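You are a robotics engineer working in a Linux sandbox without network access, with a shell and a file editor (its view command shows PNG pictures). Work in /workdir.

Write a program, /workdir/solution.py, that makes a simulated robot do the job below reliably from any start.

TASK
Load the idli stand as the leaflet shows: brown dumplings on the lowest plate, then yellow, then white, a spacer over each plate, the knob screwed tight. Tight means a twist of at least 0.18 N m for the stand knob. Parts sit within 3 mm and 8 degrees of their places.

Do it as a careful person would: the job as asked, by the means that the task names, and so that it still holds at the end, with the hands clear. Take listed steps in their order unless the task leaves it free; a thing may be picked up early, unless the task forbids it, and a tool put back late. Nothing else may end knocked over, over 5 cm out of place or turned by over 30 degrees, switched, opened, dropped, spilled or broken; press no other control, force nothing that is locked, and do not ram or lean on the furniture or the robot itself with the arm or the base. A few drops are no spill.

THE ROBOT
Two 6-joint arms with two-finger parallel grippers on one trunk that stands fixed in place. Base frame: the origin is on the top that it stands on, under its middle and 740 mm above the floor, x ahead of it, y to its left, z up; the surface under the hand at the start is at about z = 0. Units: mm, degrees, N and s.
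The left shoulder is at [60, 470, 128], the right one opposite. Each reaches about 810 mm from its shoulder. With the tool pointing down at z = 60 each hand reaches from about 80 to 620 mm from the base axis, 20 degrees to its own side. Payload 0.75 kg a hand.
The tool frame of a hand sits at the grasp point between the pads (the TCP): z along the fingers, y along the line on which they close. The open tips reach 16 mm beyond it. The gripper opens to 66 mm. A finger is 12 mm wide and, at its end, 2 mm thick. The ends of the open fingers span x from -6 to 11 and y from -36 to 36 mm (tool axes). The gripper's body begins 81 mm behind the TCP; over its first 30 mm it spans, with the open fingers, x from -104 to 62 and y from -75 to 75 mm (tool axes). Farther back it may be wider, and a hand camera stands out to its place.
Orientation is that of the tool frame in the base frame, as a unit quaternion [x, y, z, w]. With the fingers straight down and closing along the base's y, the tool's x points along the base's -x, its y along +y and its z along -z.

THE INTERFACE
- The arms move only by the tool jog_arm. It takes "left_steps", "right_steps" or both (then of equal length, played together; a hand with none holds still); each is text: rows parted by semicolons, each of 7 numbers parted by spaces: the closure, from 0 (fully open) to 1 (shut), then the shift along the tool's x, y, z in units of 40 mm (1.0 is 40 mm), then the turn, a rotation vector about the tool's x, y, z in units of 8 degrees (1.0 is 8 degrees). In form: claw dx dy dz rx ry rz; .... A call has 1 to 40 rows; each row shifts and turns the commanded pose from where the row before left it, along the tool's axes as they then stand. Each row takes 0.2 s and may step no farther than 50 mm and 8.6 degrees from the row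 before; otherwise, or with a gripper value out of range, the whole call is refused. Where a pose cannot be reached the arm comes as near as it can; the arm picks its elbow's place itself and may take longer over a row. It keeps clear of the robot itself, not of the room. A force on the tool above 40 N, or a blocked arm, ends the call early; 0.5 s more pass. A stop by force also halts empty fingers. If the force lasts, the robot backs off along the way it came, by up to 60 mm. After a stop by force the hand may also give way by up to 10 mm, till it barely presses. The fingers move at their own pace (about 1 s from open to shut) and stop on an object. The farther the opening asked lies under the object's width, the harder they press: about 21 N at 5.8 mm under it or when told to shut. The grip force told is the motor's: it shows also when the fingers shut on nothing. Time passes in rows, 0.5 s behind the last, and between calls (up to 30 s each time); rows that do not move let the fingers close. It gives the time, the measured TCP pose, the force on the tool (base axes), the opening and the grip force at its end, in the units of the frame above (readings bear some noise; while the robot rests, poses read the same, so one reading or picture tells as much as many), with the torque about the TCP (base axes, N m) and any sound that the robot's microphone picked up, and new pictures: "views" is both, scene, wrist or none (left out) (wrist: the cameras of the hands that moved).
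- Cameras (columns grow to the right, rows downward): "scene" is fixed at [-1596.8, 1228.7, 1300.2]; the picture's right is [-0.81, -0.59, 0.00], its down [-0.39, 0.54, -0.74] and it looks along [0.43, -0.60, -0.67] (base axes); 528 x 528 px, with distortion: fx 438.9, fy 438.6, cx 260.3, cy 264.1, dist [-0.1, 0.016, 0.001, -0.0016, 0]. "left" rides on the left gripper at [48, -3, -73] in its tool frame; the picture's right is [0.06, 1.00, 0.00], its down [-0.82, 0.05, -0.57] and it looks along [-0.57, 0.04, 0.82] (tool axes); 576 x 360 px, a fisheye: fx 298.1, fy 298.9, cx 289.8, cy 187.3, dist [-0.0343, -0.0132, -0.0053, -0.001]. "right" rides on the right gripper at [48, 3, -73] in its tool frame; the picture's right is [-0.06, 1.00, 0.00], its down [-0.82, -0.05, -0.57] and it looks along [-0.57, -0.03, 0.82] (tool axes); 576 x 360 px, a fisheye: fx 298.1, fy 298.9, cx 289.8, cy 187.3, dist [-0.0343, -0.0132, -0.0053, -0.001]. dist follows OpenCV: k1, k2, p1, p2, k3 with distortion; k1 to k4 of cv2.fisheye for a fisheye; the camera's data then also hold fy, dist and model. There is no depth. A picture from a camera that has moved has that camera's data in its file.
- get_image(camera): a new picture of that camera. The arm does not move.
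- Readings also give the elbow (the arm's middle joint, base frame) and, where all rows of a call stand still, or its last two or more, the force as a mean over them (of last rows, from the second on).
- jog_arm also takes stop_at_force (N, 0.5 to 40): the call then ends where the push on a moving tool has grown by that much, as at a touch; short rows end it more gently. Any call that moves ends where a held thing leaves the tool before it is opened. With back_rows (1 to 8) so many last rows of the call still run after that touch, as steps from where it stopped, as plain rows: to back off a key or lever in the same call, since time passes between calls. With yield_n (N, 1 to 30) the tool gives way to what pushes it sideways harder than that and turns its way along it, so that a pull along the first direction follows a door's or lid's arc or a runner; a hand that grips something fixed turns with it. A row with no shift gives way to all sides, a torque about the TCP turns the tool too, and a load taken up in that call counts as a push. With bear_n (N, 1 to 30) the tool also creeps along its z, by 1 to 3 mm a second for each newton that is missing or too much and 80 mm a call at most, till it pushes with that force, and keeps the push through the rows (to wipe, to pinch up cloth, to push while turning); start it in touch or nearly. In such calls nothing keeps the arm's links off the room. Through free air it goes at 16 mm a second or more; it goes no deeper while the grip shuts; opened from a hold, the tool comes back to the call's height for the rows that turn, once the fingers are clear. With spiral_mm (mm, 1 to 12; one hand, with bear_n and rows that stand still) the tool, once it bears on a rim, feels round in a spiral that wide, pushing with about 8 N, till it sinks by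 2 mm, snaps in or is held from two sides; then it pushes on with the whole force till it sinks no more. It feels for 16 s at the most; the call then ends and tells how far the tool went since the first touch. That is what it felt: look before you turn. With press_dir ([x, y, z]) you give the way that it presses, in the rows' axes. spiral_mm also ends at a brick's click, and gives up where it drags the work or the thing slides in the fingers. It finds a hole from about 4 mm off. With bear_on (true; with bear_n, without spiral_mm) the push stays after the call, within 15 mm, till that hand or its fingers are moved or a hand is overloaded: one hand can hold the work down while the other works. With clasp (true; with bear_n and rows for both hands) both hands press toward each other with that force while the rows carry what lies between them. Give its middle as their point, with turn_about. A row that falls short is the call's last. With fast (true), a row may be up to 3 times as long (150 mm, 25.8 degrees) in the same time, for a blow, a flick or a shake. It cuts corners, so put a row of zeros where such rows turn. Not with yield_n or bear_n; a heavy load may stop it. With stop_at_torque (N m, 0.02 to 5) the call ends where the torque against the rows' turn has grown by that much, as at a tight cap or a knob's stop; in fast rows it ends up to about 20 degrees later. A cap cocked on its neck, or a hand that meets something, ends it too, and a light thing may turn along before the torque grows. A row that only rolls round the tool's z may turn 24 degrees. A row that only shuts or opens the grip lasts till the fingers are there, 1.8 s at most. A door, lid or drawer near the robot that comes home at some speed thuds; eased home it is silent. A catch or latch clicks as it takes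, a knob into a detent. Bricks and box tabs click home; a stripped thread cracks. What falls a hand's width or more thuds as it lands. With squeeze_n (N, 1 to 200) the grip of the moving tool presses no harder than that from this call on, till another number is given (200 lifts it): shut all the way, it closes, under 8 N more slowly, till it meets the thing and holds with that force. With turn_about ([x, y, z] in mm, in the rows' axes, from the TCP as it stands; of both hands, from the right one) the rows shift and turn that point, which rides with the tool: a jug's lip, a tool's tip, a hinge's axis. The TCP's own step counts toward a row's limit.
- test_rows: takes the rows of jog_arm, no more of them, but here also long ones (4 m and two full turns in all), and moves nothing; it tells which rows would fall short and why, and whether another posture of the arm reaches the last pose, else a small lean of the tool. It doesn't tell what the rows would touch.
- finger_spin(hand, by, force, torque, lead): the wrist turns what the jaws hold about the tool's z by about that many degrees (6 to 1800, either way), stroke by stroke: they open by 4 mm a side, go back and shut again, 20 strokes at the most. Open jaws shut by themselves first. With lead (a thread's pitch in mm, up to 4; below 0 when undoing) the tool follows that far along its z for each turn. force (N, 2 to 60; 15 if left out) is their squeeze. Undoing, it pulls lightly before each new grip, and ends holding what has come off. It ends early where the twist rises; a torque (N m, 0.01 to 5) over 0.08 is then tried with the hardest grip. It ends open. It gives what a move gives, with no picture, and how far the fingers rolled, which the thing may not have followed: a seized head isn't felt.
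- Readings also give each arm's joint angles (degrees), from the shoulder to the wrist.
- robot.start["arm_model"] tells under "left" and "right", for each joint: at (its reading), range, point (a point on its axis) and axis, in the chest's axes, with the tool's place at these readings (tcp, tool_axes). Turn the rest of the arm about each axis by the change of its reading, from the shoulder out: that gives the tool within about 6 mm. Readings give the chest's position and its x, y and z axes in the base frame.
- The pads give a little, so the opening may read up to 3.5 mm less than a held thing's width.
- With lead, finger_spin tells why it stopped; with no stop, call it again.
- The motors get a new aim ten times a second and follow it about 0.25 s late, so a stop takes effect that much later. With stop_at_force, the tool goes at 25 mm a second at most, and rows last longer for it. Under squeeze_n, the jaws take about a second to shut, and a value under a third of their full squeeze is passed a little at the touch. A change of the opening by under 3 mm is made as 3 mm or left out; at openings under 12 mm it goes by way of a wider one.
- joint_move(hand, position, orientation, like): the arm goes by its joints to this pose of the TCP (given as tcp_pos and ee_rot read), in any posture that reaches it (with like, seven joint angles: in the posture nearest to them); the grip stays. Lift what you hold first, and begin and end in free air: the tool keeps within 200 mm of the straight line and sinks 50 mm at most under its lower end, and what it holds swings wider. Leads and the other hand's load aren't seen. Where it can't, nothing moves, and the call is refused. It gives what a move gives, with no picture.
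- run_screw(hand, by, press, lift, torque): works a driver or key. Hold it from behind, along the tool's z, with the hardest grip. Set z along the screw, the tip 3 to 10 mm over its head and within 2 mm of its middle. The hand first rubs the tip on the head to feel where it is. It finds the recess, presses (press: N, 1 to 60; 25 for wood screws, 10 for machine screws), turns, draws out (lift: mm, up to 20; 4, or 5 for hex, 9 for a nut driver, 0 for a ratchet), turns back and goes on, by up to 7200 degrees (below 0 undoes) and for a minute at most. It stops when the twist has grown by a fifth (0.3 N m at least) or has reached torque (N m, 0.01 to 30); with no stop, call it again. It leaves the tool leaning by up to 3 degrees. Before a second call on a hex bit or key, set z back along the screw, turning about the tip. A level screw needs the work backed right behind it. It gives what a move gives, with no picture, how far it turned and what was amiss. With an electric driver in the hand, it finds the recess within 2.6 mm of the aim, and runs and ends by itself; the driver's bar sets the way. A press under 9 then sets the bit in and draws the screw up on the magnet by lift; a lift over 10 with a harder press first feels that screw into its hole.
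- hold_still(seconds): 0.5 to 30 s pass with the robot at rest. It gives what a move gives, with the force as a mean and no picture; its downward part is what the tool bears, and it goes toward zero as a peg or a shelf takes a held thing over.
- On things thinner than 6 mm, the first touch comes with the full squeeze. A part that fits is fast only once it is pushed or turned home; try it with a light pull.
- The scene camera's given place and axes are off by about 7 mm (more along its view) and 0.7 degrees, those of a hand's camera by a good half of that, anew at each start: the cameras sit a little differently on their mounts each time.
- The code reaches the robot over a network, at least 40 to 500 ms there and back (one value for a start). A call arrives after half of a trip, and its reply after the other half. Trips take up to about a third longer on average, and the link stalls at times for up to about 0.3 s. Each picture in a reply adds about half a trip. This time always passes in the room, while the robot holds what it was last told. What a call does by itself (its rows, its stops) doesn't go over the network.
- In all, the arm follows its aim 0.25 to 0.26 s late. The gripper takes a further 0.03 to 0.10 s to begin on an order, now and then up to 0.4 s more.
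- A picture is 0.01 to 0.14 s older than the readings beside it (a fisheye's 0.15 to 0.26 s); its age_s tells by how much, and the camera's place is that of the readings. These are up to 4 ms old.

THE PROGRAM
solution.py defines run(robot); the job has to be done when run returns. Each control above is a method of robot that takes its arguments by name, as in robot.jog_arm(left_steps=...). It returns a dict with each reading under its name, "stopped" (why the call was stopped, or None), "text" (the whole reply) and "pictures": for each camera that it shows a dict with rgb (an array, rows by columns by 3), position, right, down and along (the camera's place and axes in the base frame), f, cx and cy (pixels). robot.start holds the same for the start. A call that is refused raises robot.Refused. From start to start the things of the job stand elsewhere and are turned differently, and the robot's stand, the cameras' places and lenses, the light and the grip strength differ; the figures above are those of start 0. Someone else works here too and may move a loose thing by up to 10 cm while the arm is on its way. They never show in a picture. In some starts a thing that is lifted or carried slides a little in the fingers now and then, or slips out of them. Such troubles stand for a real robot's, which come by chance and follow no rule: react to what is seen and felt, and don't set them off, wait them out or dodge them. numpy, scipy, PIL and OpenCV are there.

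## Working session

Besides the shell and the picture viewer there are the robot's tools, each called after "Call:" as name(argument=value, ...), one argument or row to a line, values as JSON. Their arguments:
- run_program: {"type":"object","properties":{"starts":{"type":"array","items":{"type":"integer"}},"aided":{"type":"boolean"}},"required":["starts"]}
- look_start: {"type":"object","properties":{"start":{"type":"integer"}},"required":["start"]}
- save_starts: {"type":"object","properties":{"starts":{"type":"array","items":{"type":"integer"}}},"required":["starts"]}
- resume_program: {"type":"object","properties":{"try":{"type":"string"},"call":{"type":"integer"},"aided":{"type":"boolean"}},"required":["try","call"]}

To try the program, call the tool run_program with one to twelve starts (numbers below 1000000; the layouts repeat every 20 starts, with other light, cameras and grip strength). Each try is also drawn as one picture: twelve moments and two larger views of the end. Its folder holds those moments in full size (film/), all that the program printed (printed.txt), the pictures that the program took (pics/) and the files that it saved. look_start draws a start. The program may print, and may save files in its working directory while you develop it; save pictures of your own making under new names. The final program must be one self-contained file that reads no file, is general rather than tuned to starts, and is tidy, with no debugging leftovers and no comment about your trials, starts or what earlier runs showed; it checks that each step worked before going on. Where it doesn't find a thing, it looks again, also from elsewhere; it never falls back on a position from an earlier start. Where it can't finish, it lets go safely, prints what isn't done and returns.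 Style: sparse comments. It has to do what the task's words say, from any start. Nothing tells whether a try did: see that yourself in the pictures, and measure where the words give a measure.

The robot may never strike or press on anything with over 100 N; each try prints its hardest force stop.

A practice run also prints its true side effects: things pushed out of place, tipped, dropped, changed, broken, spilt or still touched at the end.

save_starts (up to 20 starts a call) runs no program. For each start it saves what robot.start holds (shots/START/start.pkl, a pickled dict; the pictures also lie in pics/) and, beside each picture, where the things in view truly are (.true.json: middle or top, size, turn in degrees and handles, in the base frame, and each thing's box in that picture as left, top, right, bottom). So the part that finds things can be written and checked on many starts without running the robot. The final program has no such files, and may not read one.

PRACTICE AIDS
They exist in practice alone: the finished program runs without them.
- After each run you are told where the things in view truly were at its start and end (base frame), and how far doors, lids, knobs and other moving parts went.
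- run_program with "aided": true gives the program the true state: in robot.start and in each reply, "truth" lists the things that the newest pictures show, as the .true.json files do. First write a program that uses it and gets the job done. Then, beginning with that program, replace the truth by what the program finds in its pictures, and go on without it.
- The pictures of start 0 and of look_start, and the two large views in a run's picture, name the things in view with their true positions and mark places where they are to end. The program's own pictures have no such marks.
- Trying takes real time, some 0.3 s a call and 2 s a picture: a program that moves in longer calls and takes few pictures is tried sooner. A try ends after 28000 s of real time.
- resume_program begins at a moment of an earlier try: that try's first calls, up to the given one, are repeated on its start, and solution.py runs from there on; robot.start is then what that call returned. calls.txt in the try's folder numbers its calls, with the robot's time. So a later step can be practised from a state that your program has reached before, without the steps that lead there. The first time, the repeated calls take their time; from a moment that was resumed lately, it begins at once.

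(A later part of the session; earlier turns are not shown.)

```bash
cd /workdir; cat src/i_hand.py src/g_hold.py
```

```text
# ---------------------------------------------------------------- taking and leaving

TIPPING = np.array([-46, -38, -20, 0, 20, 38, 45, 52])
CLEAR_HEIGHT = 220.0


class Hands(Bench):
    """Picks things up, sets them down, stands fallen ones up and gets the hands free after a setback."""

    def refind(self, view, thing):
        """A thing as a close view shows it, or None. A dumpling that shows poorly is also looked at from the sides."""
        spread = [2, 2, 0, 0, 0, 2 if thing.kind == "plate" else 8 * (thing.kind == "knob" or thing.lying)]
        found = fit_outline(view, thing, spread)
        if thing.kind == "dumpling" and 0.25 < found.score < 0.58:
            dbg('poor', found.p - thing.p, found.score, tr(found))
            stance = view.arm.stance()
            found = fit_outline(self.look_round(thing) or view, thing, spread)
            self.travel(view.arm, stance, view.width)
        dbg('refind', thing.kind, found.p - thing.p, found.score, found.seen, tr(found))
        return found if found.score > 0.45 else None

    def review(self, view, thing):
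        """Take a thing's place from the last view before the grip, and make sure that nothing has been put beside it."""
        if thing.kind == "stand":
            rod = fit_outline(view, thing, [1.5, 1.5, 0, 0, 0, 0], [lathe((100, 4), (ROD_TOP, 4))])
            dbg('rod', rod.p - thing.p, rod.score)
            if rod.score < 0.5:
                raise Trouble("the stand is not where it was")
            return
        found = self.refind(view, thing)
        if not found or norm(found.p - thing.p) > 7:
            self.doubt(thing, "is not where it was")
        thing.p[:2], thing.R = found.p[:2], found.R
        for kind in SMALL if thing.kind in SMALL else ():
            for other in self.strangers(view, kind):
                if norm(other.p - thing.p) < 90:
                    self.doubt(other, "beside it is new there")

    def grasp(self, arm, thing, stance):
        grip, opening = GRIP[thing.kind], arm.width
        arm.go(stance, 90)
        arm.settle(1.0)
        arm.grip(0, grip.squeeze)
        dbg('shut', arm.width, arm.miss())
        if not grip.least < arm.width < grip.most:
            arm.grip(opening)
            self.doubt(thing, "was missed by the fingers")
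        self.forget(thing)
        arm.hold = Hold(arm, thing)

    def take(self, arm, thing, heading, pitch, lift=45.0):
        grip = GRIP[thing.kind]
        self.travel(arm, ahead(grasp_at(thing, heading, pitch), -65), grip.loose if 15 < self.off_axis(thing.p) < 76 else grip.wide)
        self.review(arm.look(), thing)
        grasp = grasp_at(thing, heading, pitch)
        self.misses.append((thing.middle, heading))
        self.grasp(arm, thing, grasp)
        arm.go(grasp + lift * RAISE, 80)
        arm.learn(np.abs(arm.way) > 0.9, 0.6)
        if thing.kind != "stand":
            arm.hold.measure()
        self.misses.pop()

    def fetch(self, arm, thing, target, rise, lift=45.0):
        """Pick a thing up in a grip that suits the target; gives the heading for setting it down."""
        heading, then, pitch = self.choose(arm, thing, target, rise)
        if thing.kind == "knob":
            heading += wrap(thing.yaw + 22.5 - heading, 45)
        self.take(arm, thing, heading, pitch, lift)
        return then

    def draw(self, arm, end):
        """Move straight toward a stance, as far as there is room."""
        stances = np.linspace(arm.stance(), end, 15)
        gaps = self.room(arm).clearance(arm, arm.joints(stances), hand_points(arm.width, arm.hold.load if arm.hold else None))
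        count = np.argmin(np.r_[gaps[1:] > min(gaps[0], 4) - 2.5, False])
        dbg('draw short', count, gaps) if count < 14 else None
        if count:
            arm.go(stances[count], 80)
            arm.learn(np.abs(arm.way) > 0.9, 0.5)

    def leave(self, arm, things, p=None):
        """Let the held thing join these things, upright at p or else in doubt, and draw the fingers back."""
        thing, now, grip = arm.hold.taken, arm.hold.thing(), GRIP[arm.hold.kind]
        dbg('leave', thing.kind, now.p - (0 if p is None else p), 'miss', arm.miss(), tr(now))
        thing.p, thing.R = (now.p, now.R) if p is None else (np.array(p, float), turn(2, np.radians(now.yaw)))
        thing.doubtful = p is None
        arm.grip(grip.loose)
        arm.hold = None
        things.append(thing)
        self.draw(arm, ahead(arm.stance(), -grip.approach))

    def set_down(self, arm, place, heading, pitch):
        self.travel(arm, arm.hold.resting(place, heading, pitch) + 30 * RAISE)
        arm.hold.measure()
        arm.go(arm.hold.resting(place, heading, pitch) + 1.5 * RAISE, 45)
        arm.settle(1.5, 1.5)
        self.leave(arm, self.loose)

    def set_stand(self, place, heading):
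        arm = self.right
        arm.go(arm.hold.stance(place + 20 * UP, heading), 70)
        arm.settle(2.0)
        arm.go(arm.hold.stance(place - 5 * UP, heading), 30)
        self.leave(arm, self.stack, place)

    def vacancies(self, arm, thing, pitches):
        """The places on the tray that have fallen free, and the merits of the grips there."""
        kinds = [thing.kind] + ["dumpling"] * (thing.kind in SMALL)
        places = [Thing(thing.kind, place.p) for place in self.places if place.kind in kinds]
        others = np.array([post for other in self.loose + self.stack if other is not thing for post in posts_of(other)])
        radius = POST[thing.kind][0][0] + 3
        places = [place for place in places if (norm(others[:, :2] - place.p[:2], axis=1) - others[:, 2]).min() > radius]
        if not places:
            raise Trouble("there is no free place for the %s" % thing.kind)
        return [place.p for place in places], np.array([self.merits(arm, place, [thing], 35, pitches) for place in places])

    def threaded(self, hold):
        p = hold.thing().p
        return self.off_axis(p) < 14 and p[2] < ROD_TOP

    def put_back(self, arm):
        hold = arm.hold
        if hold.kind == "stand":
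            self.set_stand(hold.taken.p, arm.stance()[3])
            return
        if self.threaded(hold):
            arm.go(hold.stance(self.axis(ROD_TOP + 18), arm.stance()[3]), 60)
        pitch = np.clip(wrap(hold.stance(UP, 0)[4]), TIPPING[0], TIPPING[-1])
        places, merits = self.vacancies(arm, hold.taken, [pitch])
        k, _, j = best(merits - np.abs(HEADINGS - arm.stance()[3]) / 60)
        if not np.isfinite(merits.max()):
            raise Trouble("the %s can't be put back" % hold.kind)
        self.set_down(arm, places[k], HEADINGS[j], pitch)

    def stand_up(self, thing):
        """Turn a fallen thing up by taking it from one side and leaving it from the other, or first lay it where that can be done."""
        arm = self.right
        take = self.merits(arm, thing, [thing], 45, TIPPING)
        places, put = self.vacancies(arm, thing, TIPPING)
        off = thing.lean - HEADINGS
        square = np.abs(wrap(off, 180)) < 2.6
        swing = np.cos(np.radians(off))[:, None] * (TIPPING - TIPPING[:, None])[:, None]
        rest = np.abs(thing.tilt - 90 * (thing.tilt > 150) - swing)
        able = square[:, None] & (rest < (33 if thing.kind == "dumpling" else 16))
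        total = np.where(able, take[..., None] + put.max((0, 2)) - rest, -np.inf)
        if np.isfinite(total.max()):
            first, i, second = best(total)
            k, j = best(put[:, second] - np.abs(HEADINGS - HEADINGS[i]) / 120)
        else:
            leans = np.arange(0, 360, 5)
            forward_, backward = (np.abs(wrap(HEADINGS - leans[:, None] - half)) < 1 for half in (0, 180))
            later = np.maximum(np.where(forward_, put[:, :1], -np.inf), np.where(backward, put[:, -1:], -np.inf)).max(2)
            later = later[:, np.round((off[:, None] + HEADINGS) / 5).astype(int) % len(leans)]
            take = take - np.where(square, 0, 5 if thing.kind == "dumpling" else np.inf)
            total = take[:, :, None] + put[:, :, None] + later[:, None] - np.abs(HEADINGS - HEADINGS[:, None]) / 120
            k, first, i, j = best(total)
            second = first
        dbg('stand up', thing.kind, thing.tilt, thing.lean, total.max(), HEADINGS[i], TIPPING[first], places[k], HEADINGS[j], TIPPING[second])
        if not np.isfinite(total.max()):
            raise Trouble("the fallen %s can't be taken" % thing.kind)
        self.take(arm, thing, HEADINGS[i], TIPPING[first])
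        self.set_down(arm, places[k], HEADINGS[j], TIPPING[second])

    def recover(self):
        """Get both hands empty and above everything."""
        for arm in (self.right, self.left):
            arm.note(self.robot.hold_still(seconds=1.0))
            if arm.hold and not arm.hold.firm:
                print("The %s slipped out of the fingers." % arm.hold.kind)
                self.hints[arm.hold.kind], arm.hold = arm.hold.thing().p, None
            if arm.hold:
                self.put_back(arm)
            elif arm.closure == 1 and arm.width > 4:
                arm.grip(arm.width + 14)
            if arm.stance()[2] < CLEAR_HEIGHT - 5:
                self.draw(arm, arm.stance() + (CLEAR_HEIGHT - arm.stance()[2]) * RAISE)

    def retire(self):
        """Park the hands; what one still holds is lowered as far as there is room and let go."""
        for arm in (self.right, self.left):
            with suppress(Trouble, self.robot.Refused):
                self.travel(arm, np.r_[PARK[arm.side][:4], arm.stance()[4] if arm.hold else 0])
            if arm.hold:
                with suppress(Trouble, self.robot.Refused):
                    self.draw(arm, arm.stance() - arm.hold.thing().floor * RAISE)
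                with suppress(Trouble, self.robot.Refused):
                    self.leave(arm, self.loose)


# ---------------------------------------------------------------- holding things

# Height of the pads above the thing's foot, openings for taking and leaving it, widths that mean it is held,
# squeeze, length of the straight way in and out, and the pitches to choose from.
Grip = namedtuple("Grip", "height wide loose least most squeeze approach pitches")
GRIP = {
    "plate": Grip(23, 42, 34, 14, 21, 200, 65, [42, 45, 38, 33]),
    "dumpling": Grip(16, 56, 47, 28, 40, 4, 65, [0, -5, 5, -10, 10, -15, 15, -21, 22, -27, 29, 36]),
    "spacer": Grip(15, 42, 32, 15, 22, 200, 65, [33, 38, 30]),
    "knob": Grip(16, 52, 46, 25, 35, 200, 40, [0]),
    "stand": Grip(130, 48, 40, 4, 11, 200, 65, [35, 42, 28]),
}
POST = {"plate": [(76, 12), (9, 28)], "dumpling": [(18.5, 22), (12, 31), (4, 37)], "spacer": [(9.5, 22)], "knob": [(16, 23)],
        "stand": [(60, 3), (10, 20), (4, ROD_TOP)]}
PAD = np.array([2.7, 0.0, 9.0])


def ahead(stance, distance):
    """The stance moved along the fingers."""
    stance = np.array(stance, float)
    stance[..., :3] += distance * facing(stance[..., 3], stance[..., 4])[..., 2]
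    return stance


def grasp_at(thing, heading, pitch):
    heading, pitch = np.broadcast_arrays(np.asarray(heading, float), np.asarray(pitch, float))
    point = thing.middle if thing.lying else thing.at(GRIP[thing.kind].height * UP)
    point[2] = max(point[2], thing.floor + 11)
    pad = PAD * [thing.kind != "knob", 1, 1]
    return np.concatenate([point - facing(heading, pitch) @ pad, heading[..., None], pitch[..., None]], -1)


def posts_of(thing):
    if thing.lying or thing.doubtful and thing.kind in SMALL:
        return [(*thing.middle[:2], 19, thing.middle[2] + 20)]
    return [(*thing.p[:2], radius, thing.p[2] + top) for radius, top in POST[thing.kind]]


class Hold:
    """How a thing sits in the fingers."""

    def __init__(self, arm, thing):
        self.arm, self.kind, self.taken = arm, thing.kind, thing
        self.note(thing)
        pad = self.p + GRIP[self.kind].height * self.R[:, 2]
        if self.kind != "dumpling":
            self.R = rotvec(np.cross(self.R[:, 2], unit(self.R[:, 2] * [1, 0, 1]))) @ self.R
        self.p = pad * [1, 0, 1] - GRIP[self.kind].height * self.R[:, 2]

    def note(self, thing):
        p, R = self.arm.pose()
        self.p, self.R = R.T @ (thing.p - p), R.T @ thing.R

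    def thing(self):
        p, R = self.arm.pose()
        return Thing(self.kind, p + R @ self.p, R @ self.R)

    @property
    def firm(self):
        return GRIP[self.kind].least < self.arm.width < GRIP[self.kind].most

    @property
    def load(self):
        return self.p + np.vstack([circle(radius, z, 14) for radius, top in POST[self.kind] for z in (0, top)]) @ self.R.T

    def resting(self, place, heading, pitch):
        """The stance in which the thing rests on a place, whichever way up this pitch brings it."""
        R = facing(heading, pitch)
        thing = Thing(self.kind, R @ self.p, R @ self.R)
        return np.r_[place - [*thing.middle[:2], thing.floor], heading, pitch]

    def stance(self, p, heading):
        """The stance in which the thing stands upright at p."""
        pitch = np.degrees(np.arctan2(-self.R[0, 2], -self.R[2, 2]))
        return np.r_[p - facing(heading, pitch) @ self.p, heading, pitch]

    def measure(self):
        """See how the thing sits now; gives the view."""
        view = self.arm.look()
        if not self.firm:
            raise Trouble("the %s is not in the fingers" % self.kind)
        thing, pad, none = self.thing(), view.tool_p + view.tool_R @ PAD, np.zeros(3)
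        y = view.tool_R[:, 1]
        spin, tip, sink = np.r_[none, thing.R[:, 2]], np.r_[none, y], np.r_[-UP, none]
        spread, slips = [np.r_[0.6 * y, none], 1.2 * sink], [0 * spin, 4 * sink]
        if self.kind in ("plate", "dumpling"):
            spread.append(np.r_[(1.5 if self.kind == "plate" else 0.4) * np.cross(y, UP), none])
        if self.kind != "dumpling":
            spread.append(2 * tip)
            slips += [7 * tip, -7 * tip]
        if self.kind in ("plate", "knob"):
            spread.append(4 * spin)
            slips += [angle * spin for angle in (-18, -9, 9, 18)]
        fits = [fit_outline(view, shifted(thing, slip, pad), spread, pivot=pad) for slip in slips]
        p, R = self.p, self.R  # dev
        thing = max(fits, key=lambda fit: fit.score + (0.05 if self.kind == "dumpling" else 0.02) * (fit is fits[0]))
        self.note(thing)
        dbg('inhand', self.kind, self.p - p, np.degrees(Rotation.from_matrix(self.R @ R.T).as_rotvec()), thing.score, fits[0].score, tr(thing))
        return view
```

```bash
cd /workdir; cat src/d_find.py
```

```text
# ---------------------------------------------------------------- finding things

def circle(radius, z=0.0, count=48, start=0.0):
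    a = np.radians(start) + np.arange(count) * 2 * np.pi / count
    return np.c_[radius * np.cos(a), radius * np.sin(a), np.full(count, float(z))]


def lathe(*profile):
    return np.vstack([circle(radius, z) for z, radius in profile])


# Each thing's frame has its origin in the middle of its foot. Outlines are lists of convex point sets.
TRAY_FLOOR = 4.0
SHEET, HUB_TOP = 12.0, 28.0
WELLS = circle(41, 2, 3, 60)
HOLES = np.vstack([np.array([(48, 0, SHEET), (66, 0, SHEET), (58, 10, SHEET), (58, -10, SHEET)]) @ turn(2, a).T
                   for a in np.radians([0, 120, 240])])
ROD_TOP = 184.0
REACH = 40
MIDDLE = {"plate": 23.0, "dumpling": 14.0, "spacer": 11.0, "knob": 15.0, "stand": 0.0}
OUTLINE = {
    "plate": [lathe((SHEET, 9), (HUB_TOP, 9)), circle(9, HUB_TOP), circle(4.4, HUB_TOP), circle(76, SHEET, 96),
              *(circle(30, SHEET) + well * [1, 1, 0] for well in WELLS), *(circle(2, 0, 12) + hole for hole in HOLES)],
    "dumpling": [lathe((0, 11), (3, 15), (8, 17.6), (13, 18.3), (19, 17), (25, 13), (31, 6.5), (36.5, 1.5))],
    "spacer": [lathe((0, 9.5), (22, 9.5)), circle(9.5, 22), circle(5.5, 22)],
    "knob": [np.vstack([circle(16, 8, 8), circle(16, 22, 8)]), circle(15.5, 22.5, 8)],
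    "stand": [lathe((0, 60), (3, 60)), lathe((30, 4), (170, 4))],
}
UNDERSIDE = {"spacer": [circle(9.5), circle(5.5)], "knob": [lathe((0, 9), (8, 9)), circle(4.5)]}
PLEATS = lathe((6, 17), (10, 18.2), (14, 18.3), (18, 17.3), (22, 15.3), (26, 12), (30, 7.6), (33, 4.6))
# The small things: the radius of a ball like each, how plain its ring has to be, and the tilts at which it lies if it falls.
Small = namedtuple("Small", "radius ring tilts")
SMALL = {"dumpling": Small(17.8, 0.58, [128]), "spacer": Small(11.5, 0.42, [90]), "knob": Small(14.5, 0.4, [90, 180])}


class Thing:
    def __init__(self, kind, p, R=None, score=0.0):
        self.kind, self.p, self.score = kind, np.array(p, float), score
        self.R = np.eye(3) if R is None else R
        self.shade, self.seen = np.zeros(3), 1.0
        self.doubtful, self.troubles, self.well = False, 0, None

    @property
    def yaw(self):
        return bearing(self.R[:, 0])

    @property
    def tilt(self):
        return np.degrees(np.arccos(np.clip(self.R[2, 2], -1, 1)))

    @property
    def lying(self):
        return self.tilt > 35

    @property
    def lean(self):
        """The bearing toward which a fallen thing has tipped."""
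        return bearing(self.R @ level(67.5)) - 90

    @property
    def middle(self):
        return self.at(MIDDLE[self.kind] * UP)

    @property
    def floor(self):
        """The height of its lowest point."""
        if self.kind not in SMALL:
            return self.p[2]
        return self.at(np.vstack(OUTLINE[self.kind] + UNDERSIDE.get(self.kind, [])))[:, 2].min()

    def at(self, points):
        return self.p + np.asarray(points, float) @ self.R.T


def unit(v):
    return v / (norm(v, axis=-1, keepdims=True) + 1e-12)


def outline(view, thing, parts, most=90):
    """Points on the outlines of a thing's parts as the view sees them, and the normals there in the picture."""
    points, ahead = [], []
    for part in parts:
        cloud = thing.at(part)
        along = unit(unit(cloud - view.p).mean(0))
        side = unit(np.cross(along, view.R[:, 1]))
        flat = (cloud - view.p) @ np.c_[side, np.cross(along, side)] / np.maximum((cloud - view.p) @ along, 1)[:, None]
        hull = cv2.convexHull(np.float32(1000 * flat), returnPoints=False)[:, 0]
        ring = cloud[np.r_[hull, hull[0]]]
        length = np.r_[0, np.cumsum(norm(np.diff(view.project(ring), axis=0), axis=1) + 1e-6)]
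        at = np.linspace(0, length[-1], int(np.clip(length[-1] / 2, 16, most)), endpoint=False)
        for out, shift in ((points, 0), (ahead, 0.3)):
            out.append(np.stack([np.interp(at + shift, length, ring[:, k]) for k in range(3)], 1))
    points = np.vstack(points)
    tangents = unit(view.project(np.vstack(ahead)) - view.project(points))
    return points, tangents[:, ::-1] * [1, -1]


def shifted(thing, step, pivot):
    """The thing moved by a shift and a turn (degrees) about a point."""
    spin = rotvec(np.radians(step[3:]))
    moved = Thing(thing.kind, pivot + spin @ (thing.p - pivot) + step[:3], spin @ thing.R, thing.score)
    moved.shade = thing.shade
    return moved


def edge_strips(view, thing, parts, spread, pivot, scale):
    """For points on a thing's outline: how far each way of being off moves them, and the edge strength across them."""
    if parts is None:
        parts = OUTLINE[thing.kind]
        if (view.p - thing.middle) @ thing.R[:, 2] < 0:
            parts = parts[:1] + UNDERSIDE.get(thing.kind, [])
    points, normals = outline(view, thing, parts)
    pixels = view.project(points)
    slopes = np.stack([((view.project(points + 0.01 * (s[:3] + np.cross(np.radians(s[3:]), points - pivot))) - pixels)
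                        * normals).sum(1) * 100 for s in spread])
    reach = int(np.clip(2.5 * scale * norm(slopes, axis=0).max() + 3, 4, REACH))
    tensor, seen = view.pick(pixels[:, None] + normals[:, None] * np.arange(-reach, reach + 0.1, 0.5)[:, None], view.fine_edges)
    seen |= thing.kind == "finger"
    across = tensor[..., 0] * (normals[:, :1]**2 - normals[:, 1:]**2) + tensor[..., 1] * 2 * normals[:, :1] * normals[:, 1:]
    strength = np.sqrt(np.maximum(across, 0)) * seen
    strength /= ndimage.maximum_filter1d(strength, 13, axis=1) * 0.8 + 0.03
    return slopes.T, *(np.pad(a, ((0, 0), (2 * (REACH - reach),) * 2), "edge") for a in (np.where(seen, strength, 0.3), seen))


def fit_outline(views, thing, spread, parts=None, pivot=None):
    """Lay a thing's outline on the edges in one view or several. The rows of spread are the ways in which it may be off."""
    spread = np.diag(spread)[np.array(spread) > 0] if np.ndim(spread) == 1 else np.array(spread, float)
    pivot = thing.p if pivot is None else pivot
    dice = np.random.default_rng(0)
    best, fitted = np.zeros(len(spread)), thing
    for scale in (1.0, 0.3):
        strips = [edge_strips(view, fitted, parts, spread, pivot, scale) for view in np.atleast_1d(views)]
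        slopes, strength, seen = (np.vstack(a) for a in zip(*strips))
        rows = np.arange(len(slopes))
        start, cloud = best.copy(), best + dice.normal(size=(1500, len(spread))) * scale
        for _ in range(6):
            at = np.clip(((cloud - start) @ slopes.T + REACH) * 2, 0, 4 * REACH - 0.001)
            low = at.astype(int)
            values = strength[rows, low] * (low + 1 - at) + strength[rows, low + 1] * (at - low)
            order = np.argsort(0.004 * (cloud**2).sum(1) - values.mean(1))[:25]
            best, elite = cloud[order[0]], cloud[order]
            cloud = np.vstack([best, best + dice.normal(size=(300, 25)) @ (elite - best) / 6])
        fitted = shifted(thing, best @ spread, pivot)
    visible = seen[rows, low[order[0]]]
    fitted.seen = visible.mean()
    fitted.score = values[order[0]][visible].mean() if visible.sum() > 5 else 0.0
    return fitted


def round_things(view, z, radius, ball, least):
    """Places at height z where the picture shows a ring of this radius, the best first."""
    step, span = min(max(radius / 8, 1.5), 3.0), max(1.3 * (view.p[2] - z), 10)
    x, y = (view.p[k] + np.arange(-span, span, step) for k in (0, 1))
    grid = np.stack(np.broadcast_arrays(x[:, None], y, z), -1)
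    rays = unit(grid - view.p)
    use = view.sample(grid)[1] & (rays[..., 2] < -0.55) & (np.abs(grid[..., 0] - 340) < 240) & (np.abs(grid[..., 1]) < 560)
    if not use.any():
        return []
    normal = rays[use] if ball else UP[None]
    one = unit(np.cross(normal, [0, 1, 0]))
    a = circle(radius, count=20)
    pixels = view.project(grid[use][:, None] + a[:, :1] * one[:, None] + a[:, 1:2] * np.cross(normal, one)[:, None])
    t = unit(np.roll(pixels, -1, 1) - np.roll(pixels, 1, 1))
    ways, seen = view.pick(pixels, view.edge_ways)
    agree = ways[..., 0] * (t[..., 1]**2 - t[..., 0]**2) - ways[..., 1] * 2 * t[..., 0] * t[..., 1]
    score = np.zeros(use.shape)
    score[use] = (agree * seen).sum(1) / np.maximum(seen.sum(1), 15)
    peaks = (score == ndimage.maximum_filter(score, int(1.5 * radius / step))) & (score > least)
    return [(grid[peaks][k], score[peaks][k]) for k in np.argsort(-score[peaks])[:20]]


def tint(view, points):
    """Median brightness, red and blue at these points."""
    values, seen = view.sample(points)
    return np.median(values[seen], 0) if seen.any() else np.full(3, np.nan)


def coloured_like(kind, shade):
    bright, red, blue = shade
    if kind == "dumpling":
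        return red > -0.13 and bright > 3.7
    if kind == "spacer":
        return red > -0.1 and blue < -0.35
    return abs(red) < 0.25 and abs(blue) < 0.3 and (kind != "knob" or bright < 4.7)


def plates_in(view, foot):
    """Plates with their foot at this height, known by their holes: (plate, hole numbers, pixels)."""
    pixels = view.spots[0][np.argsort(-view.spots[1])[:160]]
    pixels = pixels[view.rays(pixels)[:, 2] < -0.4]
    pattern = HOLES[:, 0] + 1j * HOLES[:, 1]
    found = []
    while len(pixels) >= 6:
        flat = view.on_level(pixels, foot + SHEET)[:, :2] @ [1, 1j]
        tree = cKDTree(np.c_[flat.real, flat.imag])
        gaps = flat - flat[:, None]
        scales, middles = [], []
        for k in range(4):
            factor = gaps / (pattern[k + 4] - pattern[k])
            i, j = np.nonzero(np.abs(np.abs(factor) - 1) < 0.1)
            scales.append(factor[i, j])
            middles.append(flat[i] - factor[i, j] * pattern[k])
        guesses = np.concatenate(middles)[:, None] + np.concatenate(scales)[:, None] * pattern
        if not len(guesses):
            break
        misses = tree.query(np.stack([guesses.real, guesses.imag], -1), distance_upper_bound=6)[0]
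        guess = guesses[np.exp(-(misses / 2.5)**2).sum(1).argmax()]
        guess = np.c_[guess.real, guess.imag]
        basis = np.c_[HOLES[:, :2], np.ones(12)]
        for limit in (5.0, 2.5, 1.6):
            miss, index = tree.query(guess)
            hit = miss < limit
            if hit.sum() < 6:
                return found
            mapping = np.linalg.lstsq(basis[hit], tree.data[index[hit]], rcond=None)[0]
            guess = basis @ mapping
        yaw = np.arctan2(mapping[0, 1] - mapping[1, 0], mapping[0, 0] + mapping[1, 1])
        plate = Thing("plate", [*mapping[2], foot], turn(2, yaw), hit.sum())
        inside = np.abs(flat - mapping[2] @ [1, 1j]) < 74
        bore = norm(view.on_level(view.spots[0], foot + HUB_TOP)[:, :2] - plate.p[:2], axis=1).min() < 4
        if hit.sum() + 2 * bore >= 8 and inside.sum() < 50 and abs(tint(view, plate.at(circle(40, SHEET)))[1]) < 0.25:
            found.append((plate, np.nonzero(hit)[0], pixels[index[hit]]))
        pixels = pixels[~inside]
    return found


def fit_holes(view, plate):
    """The plate turned and laid on the holes that show round its middle, at the height that their spread tells; or None."""
    flat = view.on_level(view.spots[0], plate.p[2] + SHEET)[:, :2] @ [1, 1j]
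    middle, pattern = plate.p[:2] @ [1, 1j], HOLES[:, :2] @ [1, 1j]
    flat = np.r_[flat[np.abs(flat - middle) < 76], middle]
    spins = np.exp(1j * np.radians(plate.yaw + np.arange(-60, 60)))
    gaps = np.abs((middle + spins[:, None] * pattern)[..., None] - flat).min(2)
    spin = spins[np.exp(-(gaps / 2.5)**2).sum(1).argmax()]
    for limit in (4.0, 2.0, 1.3):
        gaps = np.abs((middle + spin * pattern)[:, None] - flat)
        hit = gaps.min(1) < limit
        if hit.sum() < 5:
            return None
        middle, spin = np.linalg.lstsq(np.c_[np.ones(12), pattern][hit], flat[gaps.argmin(1)[hit]], rcond=None)[0]
    p = view.p + ([middle.real, middle.imag, plate.p[2] + SHEET] - view.p) / abs(spin)
    return Thing("plate", p - SHEET * UP, turn(2, np.angle(spin)), hit.sum())


def patch(view, middle, radius):
    """Points on a disc that faces the camera."""
    one = unit(np.cross(middle - view.p, [0, 1, 0]))
    other = np.cross(unit(middle - view.p), one)
    a = np.vstack([circle(radius * k / 3, count=6 * k) for k in (1, 2, 3)])
    return middle + a[:, :1] * one + a[:, 1:2] * other


def dumplings_in(view, foot):
    found = []
    for middle, _ in round_things(view, foot + 16, 17.8, True, 0.3):
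        inner, seen = view.sample(patch(view, middle, 13))
        if seen.mean() < 0.8 or any(norm(middle[:2] - other.p[:2]) < 33 for other in found):
            continue
        shade = np.median(inner[seen], 0)
        if not coloured_like("dumpling", shade) or np.percentile(inner[seen, 1], 10) < shade[1] - 0.2:
            continue
        thing = fit_outline(view, Thing("dumpling", [*middle[:2], foot]), [1.5, 1.5, 0, 0, 0, 0])
        thing.shade = shade
        if thing.score > 0.68:
            found.append(thing)
    return found


def spacers_in(view, foot):
    found = []
    for middle in view.on_level(view.spots[0][view.spots[1] > 0.12], foot + 21):
        ring, seen = view.sample(middle + circle(7.5, 1, 16))
        if (middle - view.p)[2] / norm(middle - view.p) < -0.5 and (seen & (ring[:, 1] > 0.02) & (ring[:, 2] < -0.4)).sum() > 11:
            thing = fit_outline(view, Thing("spacer", [*middle[:2], foot]), [1, 1, 0, 0, 0, 0])
            if thing.score > 0.7 and all(norm(thing.p - other.p) > 15 for other in found):
                found.append(thing)
    return found


def knobs_in(view, foot):
    found = []
    for middle, _ in round_things(view, foot + 15, 16.5, True, 0.2):
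        inner, seen = view.sample(middle + np.vstack([circle(5, 8, 6), circle(11, 8, 12)]))
        around = tint(view, patch(view, middle, 26)[18:])
        shade = np.median(inner, 0)
        dark = shade[0] < around[0] - 0.1 and abs(shade[1]) < 0.25 and abs(shade[2]) < 0.3
        if dark and seen.mean() > 0.8 and np.ptp(inner[seen, 0]) < 0.6:
            found.append(fit_outline(view, Thing("knob", [*middle[:2], foot]), [1.5, 1.5, 0, 0, 0, 12]))
    return [thing for thing in sorted(found, key=lambda thing: -thing.score)[:1] if thing.score > 0.63]


def stands_in(view):
    found = []
    for middle, _ in round_things(view, 2.0, 60.0, False, 0.3)[:4]:
        if abs(tint(view, middle + circle(45))[1]) < 0.25:
            found.append(fit_outline(view, Thing("stand", [*middle[:2], 0]), [2, 2, 0, 0, 0, 0], OUTLINE["stand"][:1]))
    return [thing for thing in sorted(found, key=lambda thing: -thing.score)[:1] if thing.score > 0.63 and thing.seen > 0.6]


def suspects(view, kind, floor):
    """What may be things of this kind on this level, upright or fallen."""
    if kind == "plate":
        return [found[0] for found in plates_in(view, floor)]
    if kind == "stand":
        return stands_in(view)
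    radius, ring, _ = SMALL[kind]
    return [Thing(kind, middle - MIDDLE[kind] * UP) for middle, _ in round_things(view, floor + radius, radius, True, ring)
            if coloured_like(kind, tint(view, patch(view, middle, 0.7 * radius)))]


def pleats(view, dumpling):
    """How well the fine lines in a picture run along the pleats of a dumpling in this pose."""
    points = dumpling.at(PLEATS)
    here, on = points[:-48], points[48:]
    along = unit(view.project(on) - view.project(here))
    ways, seen = view.pick(view.project(here), view.line_ways)
    agree = ways[:, 0] * (along[:, 1]**2 - along[:, 0]**2) - ways[:, 1] * 2 * along[:, 0] * along[:, 1]
    face = (unit(here - dumpling.middle) * unit(view.p - here)).sum(1)
    return (agree * seen * np.maximum(face - 0.45, 0)) @ norm(PLEATS[:-48, :2], axis=1) / 300


def small_pose(views, thing):
    """How a small thing stands or lies, by its outline in several views and the pleats of an upright dumpling."""
    kind, (radius, _, tilts) = thing.kind, SMALL[thing.kind]
    ball = lathe(*[(MIDDLE[kind] + radius * np.sin(a), radius * np.cos(a)) for a in np.linspace(-1.5, 1.5, 13)])
    middle = fit_outline(views, thing, [3, 3, 4, 0, 0, 0], [ball]).middle
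    fits = [fit_outline(views, Thing(kind, thing.middle - (MIDDLE[kind] + sink) * UP), [3, 3, 2, 0, 0, 0]) for sink in (3, 8)]
    for tilt, lean in [(0, 0), (0, 22.5)] + [(tilt, lean) for tilt in tilts for lean in range(0, 360, 24)]:
        R = turn(2, np.radians(lean)) @ turn(1, np.radians(tilt)) @ turn(2, np.radians(22.5))
        fits.append(fit_outline(views, Thing(kind, middle - MIDDLE[kind] * R[:, 2], R), [1.5, 1.5, 1.5, 0, 0, 7], pivot=middle))
    for fit in fits:
        if kind == "dumpling" and not fit.lying:
            fit.score += 0.8 * (np.mean([pleats(view, fit) for view in views]) - 0.2)
    found = max(fits, key=lambda fit: fit.score)
    found.shade = np.nanmedian([tint(view, patch(view, found.middle, 0.7 * radius)) for view in views], 0)
    dbg('small', found.score)
    return found if found.score > 0.5 and coloured_like(kind, found.shade) else None


def plate_pose(views, plate):
    """How a plate lies, by its holes in several views."""
    seen = [(view, *found) for view in views for found in plates_in(view, plate.p[2]) if norm(found[0].p - plate.p) < 35]
    if not seen:
        return None
    plate = max(seen, key=lambda found: len(found[2]))[1]
    seen = [(view, HOLES[(numbers + 4 * round((found.yaw - plate.yaw) / 120)) % 12], pixels) for view, found, numbers, pixels in seen]

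    def misses(step):
        return np.vstack([view.project(shifted(plate, step, plate.p).at(holes)) - pixels for view, holes, pixels in seen]).ravel()

    return shifted(plate, least_squares(misses, np.zeros(6), loss="soft_l1", f_scale=0.7).x, plate.p)
```

```bash
cd /workdir; cat src/b_arm.py; cat dev/x3.py; cat dev/res.sh dev/show.sh dev/ev.sh dev/t63.py dev/t18.py dev/chk.py; ls runs | tail -20
```

```text
# ---------------------------------------------------------------- arms

FULL_OPEN = 66.1
RAISE = np.array([0, 0, 1.0, 0, 0])
FRICTION = np.radians([0.24, 0.48, 0.36, 0.03, 0.02, 0.16])


class Arm:
    """One arm. A stance is the tool's true x, y, z, heading and pitch, with the jaws level."""

    def __init__(self, robot, side):
        self.robot, self.side = robot, side
        self.errors = np.zeros(len(DOUBT))
        self.closure, self.hold, self.barred = 0.0, None, []
        self.note(robot.start)
        self.restart()

    def note(self, reply):
        self.reply = reply
        self.read_p = np.array(reply[self.side + "_tcp_pos"], float)
        self.read_R = Rotation.from_quat(reply[self.side + "_ee_rot"]).as_matrix()
        self.q = inverse(self.side, self.read_p, self.read_R)
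        self.width = float(reply[self.side + "_gripper_width"])

    def restart(self):
        self.command, self.goal, self.way = self.q, self.q, np.zeros(6)

    def pose(self, q=None):
        return true_pose(self.side, self.q if q is None else q, self.errors)

    def joints(self, stances):
        """The joint readings at which the tool truly has these stances."""
        stances = np.asarray(stances, float)
        q = ideal = inverse(self.side, stances[..., :3], facing(stances[..., 3], stances[..., 4]))
        for _ in range(4):
            q = q + wrap(ideal - inverse(self.side, *self.pose(q)), 2 * np.pi)
        return q

    def stance(self):
        p, R = self.pose(self.goal)
        swing = np.degrees(self.goal[0])
        heading = swing + wrap(bearing(R[:, 1]) - 90 - swing)
        return np.r_[p, heading, np.degrees(np.arctan2(R[:, 2] @ level(heading), -R[2, 2]))]

    def line(self, start, end):
        return self.joints(np.linspace(start, end, int(norm((end - start) * [1, 1, 1, 2.5, 2.5]) / 9) + 2))

    def steps(self, commands):
        p, R = forward(self.side, commands)[:2]
        back = np.swapaxes(R[:-1], 1, 2)
        shifts = np.einsum("nij,nj->ni", back, np.diff(p, axis=0))
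        return np.c_[shifts / 40, Rotation.from_matrix(back @ R[1:]).as_rotvec(degrees=True) / 8]

    def send(self, commands, **options):
        """Play joint commands as rows of tool steps."""
        commands = np.vstack([self.command, commands])
        steps = self.steps(commands)
        pieces = (np.maximum(norm(steps[:, :3], axis=1) / 1.2, norm(steps[:, 3:], axis=1) / 1.03) + 1).astype(int)
        commands = np.vstack([np.linspace(a, b, n + 1)[1:] for a, b, n in zip(commands, commands[1:], pieces)])
        for first in range(0, len(commands), 40):
            part = np.vstack([self.command, commands[first:first + 40]])
            rows = "; ".join(" ".join("%.5f" % v for v in (self.closure, *step)) for step in self.steps(part))
            self.note(self.robot.jog_arm(**{self.side + "_steps": rows}, **options))
            self.command = part[-1]
            short = any(key.startswith(self.side + " hand out of reach") for key in self.reply)
            if self.reply["stopped"] or short:
                reason = self.reply["stopped"] or "out of reach"
                dbg('HALT', reason, [self.reply[k] for k in self.reply if 'reach' in k])
                if short or "arm on" in reason:
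                    self.barred.append(self.q)
                self.note(self.robot.hold_still(seconds=0.5))
                self.restart()
                raise Trouble("the %s hand was stopped: %s" % (self.side, reason))

    def follow(self, path, speed):
        """Run along joint waypoints, easing in and out and leading each joint by its friction."""
        path = np.vstack([self.goal, path])
        steps = self.steps(path)
        length = np.r_[0, np.cumsum(np.maximum(40 * norm(steps[:, :3], axis=1), 40 * norm(steps[:, 3:], axis=1)) + 1e-6)]
        count = int(np.ceil(length[-1] / (0.2 * speed))) + 2
        pace = np.minimum(np.minimum(np.arange(1, count + 1) / 2, np.arange(count, 0, -1) / 2.5), 1)
        at = np.cumsum(pace) / pace.sum() * length[-1]
        points = np.stack([np.interp(at, length, path[:, j]) for j in range(6)], 1)
        ways = np.clip(np.diff(np.vstack([path[0], points]), axis=0) * LEVER / 0.05, -1, 1)
        self.goal, self.way = path[-1], ways[-1]
        self.send(points + FRICTION * ways)

    def go(self, stance, speed=100.0, free=True):
        path = self.line(self.stance(), np.array(stance, float))[1:]
        if np.abs(np.diff(np.vstack([self.goal, path]), axis=0)).max() > 0.6 or path[-1, 2] < 0.15:
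            raise Trouble("the %s arm can't make a straight move" % self.side)
        self.follow(path, speed)
        if free:
            self.learn(np.abs(self.way) > 0.9, 0.5)

    def learn(self, moved, gain):
        """The commanded pose and the load aren't told: infer their offset from where the joints came to rest."""
        lag = self.q - self.command
        self.command = self.command + gain * np.where(moved, lag + FRICTION * self.way, lag - np.clip(lag, -FRICTION, FRICTION))

    def miss(self):
        return self.pose()[0] - self.pose(self.goal)[0]

    def settle(self, tolerance, slack=1.0):
        """Work the joints through their friction till the tool is at the goal; its height may be off by the slack."""
        stance = self.stance()
        for k in range(11):
            self.goal = self.joints(stance + np.clip(self.pose()[0][2] - stance[2], -slack, slack) * RAISE)
            if norm(self.miss()) < tolerance * (1 + 0.1 * k) and norm(self.pose()[1] - self.pose(self.goal)[1]) < 0.022:
                dbg('settled', k)
                return
            error = self.goal - self.q
            active = np.abs(error) * LEVER > 0.5 * tolerance
            self.way = np.where(active, np.sign(error), 0)
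            self.send((self.goal + FRICTION * self.way)[None])
            self.learn(active, 0.4)

    def roll(self, angle):
        """Turn the wrist alone; gives the twist about the vertical that it then feels."""
        step = np.radians([0, 0, 0, 0, 0, angle])
        self.goal = self.goal + step
        self.send(self.command + np.linspace(0 * step, step, int(abs(angle) / 8.2) + 2)[1:])
        return self.reply[self.side + "_moment"][2]

    def grip(self, opening, squeeze=200):
        self.closure = float(np.clip(1 - opening / FULL_OPEN, 0, 1))
        self.send(self.command[None], squeeze_n=squeeze)

    def look(self):
        self.note(self.robot.hold_still(seconds=0.5))
        return View(self, self.robot.get_image(camera=self.side)["pictures"][self.side])
_run = run
def run(robot): dev_run(robot, _run)
#!/bin/bash
# res.sh RUN CALL 'python code using job'
cd /workdir; python3 - "$@" <<'P'
import sys,pickle,base64
run,call=sys.argv[1],int(sys.argv[2]); code=sys.argv[3] if len(sys.argv)>3 else 'job.work(); job.retire()'
blob=base64.b64encode(pickle.load(open(f'runs/{run}/snaps.pkl','rb'))[call]).decode()
body='\n'.join('    '+l for l in code.split('\n'))
open('dev/xr.py','w').write(f'def _go(r):\n    job = restore(r, "{blob}", {call})\n{body}\ndef run(robot): dev_run(robot, _go)\n')
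P
dev/mk.sh xr
#!/bin/bash
grep -v -e ' route ' /workdir/runs/$1/dbg.txt | sed 's/np.float64//g; s/array//g; s/  */ /g; s/\[ /[/g; s/ \]/]/g' | sed "s, \.00\?\b,,g" | cut -c1-${2:-190}
#!/bin/bash
./show.sh $1 ${2:-170} | grep -E "INJECT|SETBACK|examine|stand up|HALT|no view|Traceback|Error|poor|draw short" | awk '{k=$3 $4 $5 $6 $7 $8; if(k==last && $3=="SETBACK"){n++} else {if(n) print "   x" n; n=0; print}; last=k} END{if(n) print "   x" n}'
import glob,pickle,numpy as np,os
w=lambda a:(a+60)%120-60
for r in sorted(glob.glob('/workdir/runs/03[2-9]*')):
    if not os.path.exists(r+'/log.pkl') or 'wrench' not in open(r+'/dbg.txt').read(): continue
    L=open(r+'/dbg.txt').read().split('\n'); c0=min(int(l.split()[0]) for l in L if ' stroke ' in l)
    log=pickle.load(open(r+'/log.pkl','rb')); S=[]
    for i,(n,kw,d) in enumerate(log):
        if d.get('truth') and d.get('pictures'):
            P={int(round((t['centre'][2]-34)/50)):t['yaw'] for t in d['truth'] if 'plate' in t['name'] and abs((t['centre'][2]-34+25)%50-25)<2 and t['tilt']<3}
            if len(P)==3:
                s=(int(w(P[1]-P[0]-60)),int(w(P[2]-P[1]-60)))
                if not S or max(abs(np.subtract(s,S[-1][1])))>0 : S.append((i>c0,s))
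    tw=[float(l.split()[3]) for l in L if ' wrench ' in l]
    print(r[-12:],' '.join(('*' if a else '')+'%d,%d'%s for a,s in S),'| twist %.2f'%max(tw), 'presses',sum(' press ' in l for l in L))
from lib import *
run=sys.argv[1]; calls=[int(a) for a in sys.argv[2:]]
log=pickle.load(open(f'/workdir/runs/{run}/log.pkl','rb'))
arms,V,log=replay(run,log[0][2].get('errors'))
mont([v.rgb for v in V if v.call in calls],3 if len(calls)>4 else 2,'m',0.8 if len(calls)>4 else 1)
import sys,numpy as np
# line: start | plates x y yaw (low, mid, top) | dumplings x y z ... | spacer x y | knob x y z
for l in sys.stdin:
    if not l.strip(): continue
    s,P,D,R=l.split('|'); P=np.array(P.split(),float).reshape(3,3); D=np.array(D.split(),float).reshape(-1,3); R=np.array(R.split(),float).reshape(-1,3)
    w=lambda a:(a+60)%120-60; off=[]
    for d in D:
        p=P[int(round((d[2]-41)/50))]; a=np.radians(p[2]+150+120*np.arange(3))
        off.append(np.hypot(p[0]+41*np.cos(a)-d[0],p[1]+41*np.sin(a)-d[1]).min())
    print(s,'stagger err',w(P[1,2]-P[0,2]-60),w(P[2,2]-P[1,2]-60),w(P[2,2]-P[0,2]),'dumplings',np.round(off,1),'axis',np.round(np.hypot(*(np.r_[P[:,:2],R[:,:2]]-P[:,:2].mean(0)).T).max(),1),R[:,2])
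036_start125
036_start127
036_start128
037_start128
038_start128
039_start125
040_start200
040_start201
040_start202
040_start203
040_start204
040_start207
041_start225
041_start226
041_start228
041_start229
041_start230
041_start231
041_start232
041_start233
```

```bash
cd /workdir/dev; sed -i "s#runs/03\[2-9\]\*#runs/0[34][0-9]*#" t63.py; python3 t63.py 2>&1 | tail -40; ./show.sh 041_start226 170 | awk '$1>700' | head -150
```

```text
031_start100 1,0 *0,1 *0,0 | twist 0.36 presses 1
031_start101 2,0 2,-1 2,0 2,-1 *1,-1 | twist 0.36 presses 1
031_start102 0,0 *0,-1 | twist 0.37 presses 1
031_start104 -1,0 *-2,0 | twist 0.36 presses 1
031_start112 2,0 2,-1 2,0 *2,-1 *3,-1 *2,-1 | twist 0.32 presses 3
032_start103 0,0 *0,-1 | twist 0.37 presses 1
032_start109 -1,-1 -1,1 *-2,2 *-1,1 *-1,0 | twist 0.39 presses 1
032_start110 1,0 2,0 *1,0 | twist 0.36 presses 1
032_start111 0,0 0,2 0,1 *1,1 *0,0 | twist 0.36 presses 1
033_start106 1,0 0,0 1,0 0,1 *1,1 *1,0 | twist 0.36 presses 1
033_start110 1,0 *2,0 *1,0 | twist 0.35 presses 1
033_start113 2,0 2,-1 *1,-1 | twist 0.36 presses 1
033_start114 3,0 3,-1 3,1 *2,1 *2,0 | twist 0.36 presses 1
033_start116 0,0 0,-2 0,0 1,-1 0,-1 *0,-2 | twist 0.34 presses 1
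034_start115 0,0 1,-1 *0,-1 *1,-1 *0,-1 | twist 0.37 presses 1
034_start117 0,-1 0,0 0,-1 0,0 -1,0 *-1,-1 | twist 0.37 presses 1
034_start119 2,-3 2,-1 *1,-1 | twist 0.38 presses 1
035_start118 0,-1 -1,-1 *-1,0 *-1,-1 *-1,-2 | twist 0.28 presses 3
036_start122 0,-2 0,-3 0,-2 *-1,-2 *0,-2 *-1,-2 *0,-3 | twist 0.36 presses 1
036_start127 0,0 0,-1 *-1,0 *-1,-1 | twist 0.37 presses 1
039_start125 -1,0 -1,1 *-2,1 | twist 0.36 presses 1
041_start225 1,0 0,0 *0,-1 | twist 0.34 presses 1
041_start226 4,0 4,-1 4,0 4,5 4,9 4,10 4,11 *4,10 | twist 0.37 presses 1
041_start228 -2,0 *-2,-1 | twist 0.35 presses 1
041_start229 -2,0 -2,-1 -2,-2 | twist 0.34 presses 1
041_start230 6,-1 6,-2 6,-1 *5,0 *5,-1 | twist 0.34 presses 1
041_start231 -2,0 -2,-1 *-3,-1 | twist 0.36 presses 1
041_start232 -1,0 -1,-1 -1,0 *-1,-1 *-2,-1 | twist 0.37 presses 1
707 1009.0 settled 7
708 1010.2 knob grip 28.10 [0.2 -1.37 -0.09] [280.2 -33.09 188.86]
710 1014.4 stroke 0.01 [0.2 -1.37 2.57]
711 1017.3 stroke 0.04 [0.2 -1.37 1.96]
712 1020.1 stroke 0.02 [0.2 -1.37 1.56]
721 1034.8 settled 6
722 1036.0 knob grip 29.20 [0.4 -0.87 0.38] [280.4 -32.6 188.03]
724 1040.3 stroke 0.05 [-0.3 -2.38 2.65]
725 1043.1 stroke 0.04 [-0.3 -2.38 2.35]
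726 1046.0 stroke 0.01 [-0.09 -2.48 2.08]
732 1058.0 settled 3
733 1059.3 knob grip 29.90 [0.1 -2.07 -1.03] [280.1 -33.8 189.16]
735 1063.3 stroke 0.02 [-0.3 -2.18 1.04]
736 1066.2 stroke 0.03 [-0.59 -2.18 0.73]
737 1069.0 stroke 0.06 [-0.5 -2.28 0.34]
740 1078.5 settled 0
741 1079.6 knob grip 30.60 [1.58 -1.56 0.24] [281.57 -33.28 190.74]
743 1083.7 stroke 0.04 [-0.8 -2.17 2.71]
744 1086.6 stroke 0.06 [-3.77 -0.09 2.69]
745 1089.4 stroke 0.05 [-0.8 -0.87 2.37]
748 1098.9 settled 0
749 1100.2 knob grip 29.90 [1.57 -1.36 0.4] [281.57 -33.08 190.71]
751 1104.2 stroke -0.02 [0.4 -3.27 2.91]
752 1107.1 stroke 0.03 [-1.78 -2.28 2.41]
753 1110.0 stroke 0.05 [-1.09 -1.38 2.08]
759 1122.1 settled 3
760 1123.3 knob grip 30.40 [1.69 -1.95 0.48] [281.69 -33.68 190.98]
762 1127.4 stroke 0.01 [-0.7 -1.97 2.92]
763 1130.4 stroke 0.06 [-3.98 -0.19 2.97]
764 1133.3 stroke 0.04 [-1.4 0.23 2.88]
768 1143.7 settled 1
769 1144.9 knob grip 30.60 [0.5 -1.36 0.26] [280.5 -33.09 189.56]
771 1149.0 stroke 0.01 [0.01 -2.67 2.66]
772 1151.8 stroke 0.19 [-1.58 -1.58 2.42]
778 1159.1 sight right plate [-0.22 0.04 0.] 0.64 1.00 82.99 10 0.73 T(0.0 -0.0 0.0 y0 t0)
782 1164.5 on rod knob [-2.19 -0.67 4.48] 0.84 1.00 2.97 [0. 0.02 -0.12] T(2.2 0.6 -5.0 t0)
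787 1169.8 friction 0.05
791 1174.2 settled 3
792 1175.4 knob grip 29.90 [0.12 -0.41 -0.77] [279.9 -32.1 186.73]
797 1185.2 settled 1
798 1188.1 press [3.24 -7.12 28.95] [-0.1, -0.7, 18.5]
799 1188.9 wrench 0.18 29.90 47.40 [0.01 -0.1 -0.07]
800 1189.8 wrench 0.17 29.90 55.33 [0.01 -0.2 -0.07]
801 1190.6 wrench 0.21 29.90 63.14 [-0.09 -0.2 -0.17]
802 1191.4 wrench 0.21 29.90 71.19 [-0.09 -0.2 -0.16]
803 1192.4 wrench 0.26 29.90 79.37 [-0.09 -0.3 -0.17]
804 1193.2 wrench 0.20 29.90 87.29 [-0.19 -0.3 -0.18]
805 1194.0 wrench 0.27 29.90 95.12 [-0.19 -0.3 -0.27]
806 1194.9 wrench 0.31 29.90 103.07 [-0.29 -0.3 -0.27]
807 1195.8 wrench 0.34 29.90 110.94 [-0.29 -0.3 -0.29]
808 1196.8 wrench 0.35 29.90 118.94 [-0.39 -0.3 -0.28]
809 1197.7 wrench 0.37 29.90 127.15 [-0.48 -0.6 -0.57]
814 1205.8 SNAP 814 17
820 1216.9 sight right plate [-0.99 -0.54 0.] 0.67 1.00 81.51 11 0.46 T(0.0 0.4 0.0 y1 t0)
822 1218.4 sight left plate [-0.62 1. 0.] 0.61 1.00 81.66 10 -0.85 T(0.6 -0.6 0.0 y0 t0)
822 1218.4 inspect [0.29 5.59 0.] 0.36 1.00 white off -2.0 -2.4 z 141 tilt 0
822 1218.4 inspect [0.57 2.22 0.] 0.66 1.00 white off 1.3 1.8 z 141 tilt 0
822 1218.4 inspect [0.46 1.29 0.] 0.86 1.00 white off -0.3 0.6 z 141 tilt 0
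822 1218.4 choose right dumpling 14.43 14.43 25.00 25.00 0
826 1224.2 sight right plate [0.47 0.02 0.] 0.43 0.66 82.12 8 1.22 T(-0.4 0.5 0.0 y-0 t0)
826 1224.2 poor [-1.09 -1.77 0.] 0.54 T(-1.1 -0.1 -0.4 t0)
840 1250.9 refind dumpling [-2.45 -1.11 0.] 0.43 1.00 T(0.2 -0.8 -0.4 t0)
840 1250.9 SETBACK the dumpling is not in its well 
843 1255.4 SNAP 843 16
853 1270.0 small 0.50
853 1270.0 examine dumpling [317.3 -16.77 122.65] 3
853 1270.0 SNAP 853 16
906 1354.3 small 0.42
906 1354.3 examine dumpling [195.35 -133.44 7.8] 3
915 1369.1 SETBACK a dumpling is not to be found 
918 1374.4 SNAP 918 16
963 1449.6 no view right [140. -323.97 10.] -34.50 -8 270
971 1462.2 SETBACK a dumpling is not to be found 
974 1467.3 SNAP 974 16
1005 1518.3 no view right [233.55 83.22 10.] -48.84 -8 270
1032 1563.5 SETBACK a dumpling is not to be found 
1035 1568.6 SNAP 1035 16
1065 1615.7 no view right [233.55 83.22 10.] -47.02 -8 270
1075 1632.9 no view right [140. -323.97 10.] -34.88 -8 270
1082 1644.0 SETBACK a dumpling is not to be found 
1085 1649.1 SNAP 1085 16
1143 1744.2 SETBACK a dumpling is not to be found 
1146 1749.2 SNAP 1146 16
1204 1840.7 SETBACK a dumpling is not to be found 
1207 1845.8 SNAP 1207 16
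1243 1902.0 small 0.45
1243 1902.0 examine dumpling [318.01 -28.54 128.8] 3
1261 1932.0 no view right [140. -323.97 10.] -31.38 -8 270
1269 1944.4 SETBACK a dumpling is not to be found 
1272 1949.5 SNAP 1272 16
1292 1983.6 small 0.53
1292 1983.6 examine dumpling [313.84 -22.11 128.8] 3 [314.25 -20.31 128.05] 128.05 0.00 0.05 0.53 [5.36 0.03 -0.15] T(0.5 1.6 -5.7 t0)
1292 1983.6 SNAP 1292 16
1292 1983.6 choose right dumpling 14.44 14.28 20.00 20.00 0
1296 1993.5 poor [-0.23 1.29 0.] 0.51 T(0.8 0.3 -5.7 t0)
1310 2019.0 refind dumpling [-1.25 0.41 0.] 0.38 1.00 T(1.8 1.2 -5.7 t0)
1310 2019.0 SETBACK the dumpling is not where it was 
1312 2022.3 SNAP 1312 16
1323 2039.4 small 0.51
1323 2039.4 examine dumpling [314.25 -20.31 128.05] 3 [311.75 -15.65 121.87] 121.87 0.00 -22.50 0.51 [5.36 0.03 -0.14] T(3.0 -3.1 0.4 t0)
1323 2039.4 SNAP 1323 16
1323 2039.4 choose right dumpling 13.92 14.31 25.00 25.00 0
1328 2050.4 poor [4.53 -2.55 0.] 0.47 T(-1.5 -0.5 0.4 t0)
1342 2075.6 refind dumpling [4.6 -2.01 0.] 0.45 1.00 T(-1.6 -1.1 0.4 t0)
1342 2075.6 SETBACK the dumpling is not where it was 
1345 2080.2 SNAP 1345 16
1355 2095.9 small 0.53
1355 2095.9 examine dumpling [311.75 -15.65 121.87] 3 [315.29 -17.41 122.93] 122.93 0.00 22.52 0.53 [5.36 0.03 -0.15] T(-0.5 -1.3 -0.6 t0)
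1355 2095.9 SNAP 1355 16
1355 2095.9 choose right dumpling 14.52 14.28 20.00 20.00 0
1360 2106.5 poor [0.69 -0.79 0.] 0.52 T(-1.2 -0.5 -0.6 t0)
1374 2131.4 refind dumpling [0.3 -0.75 0.] 0.39 1.00 T(-0.8 -0.5 -0.6 t0)
1374 2131.4 SETBACK the dumpling is not where it was 
1377 2135.9 SNAP 1377 16
1387 2151.7 small 0.57
1387 2151.7 examine dumpling [315.29 -17.41 122.93] 3 [313.8 -20.03 127.2] 127.20 0.00 22.29 0.57 [5.33 0.03 -0.15] T(1.0 1.3 -4.9 t0)
1387 2151.7 SNAP 1387 16
1387 2151.7 choose right dumpling 14.62 14.28 20.00 20.00 0
1392 2163.2 poor [0.38 0.93 0.] 0.52 T(0.6 0.4 -4.9 t0)
1405 2187.1 refind dumpling [-0.18 0.91 0.] 0.43 1.00 T(1.2 0.4 -4.9 t0)
1405 2187.1 SETBACK the dumpling is not where it was 
```

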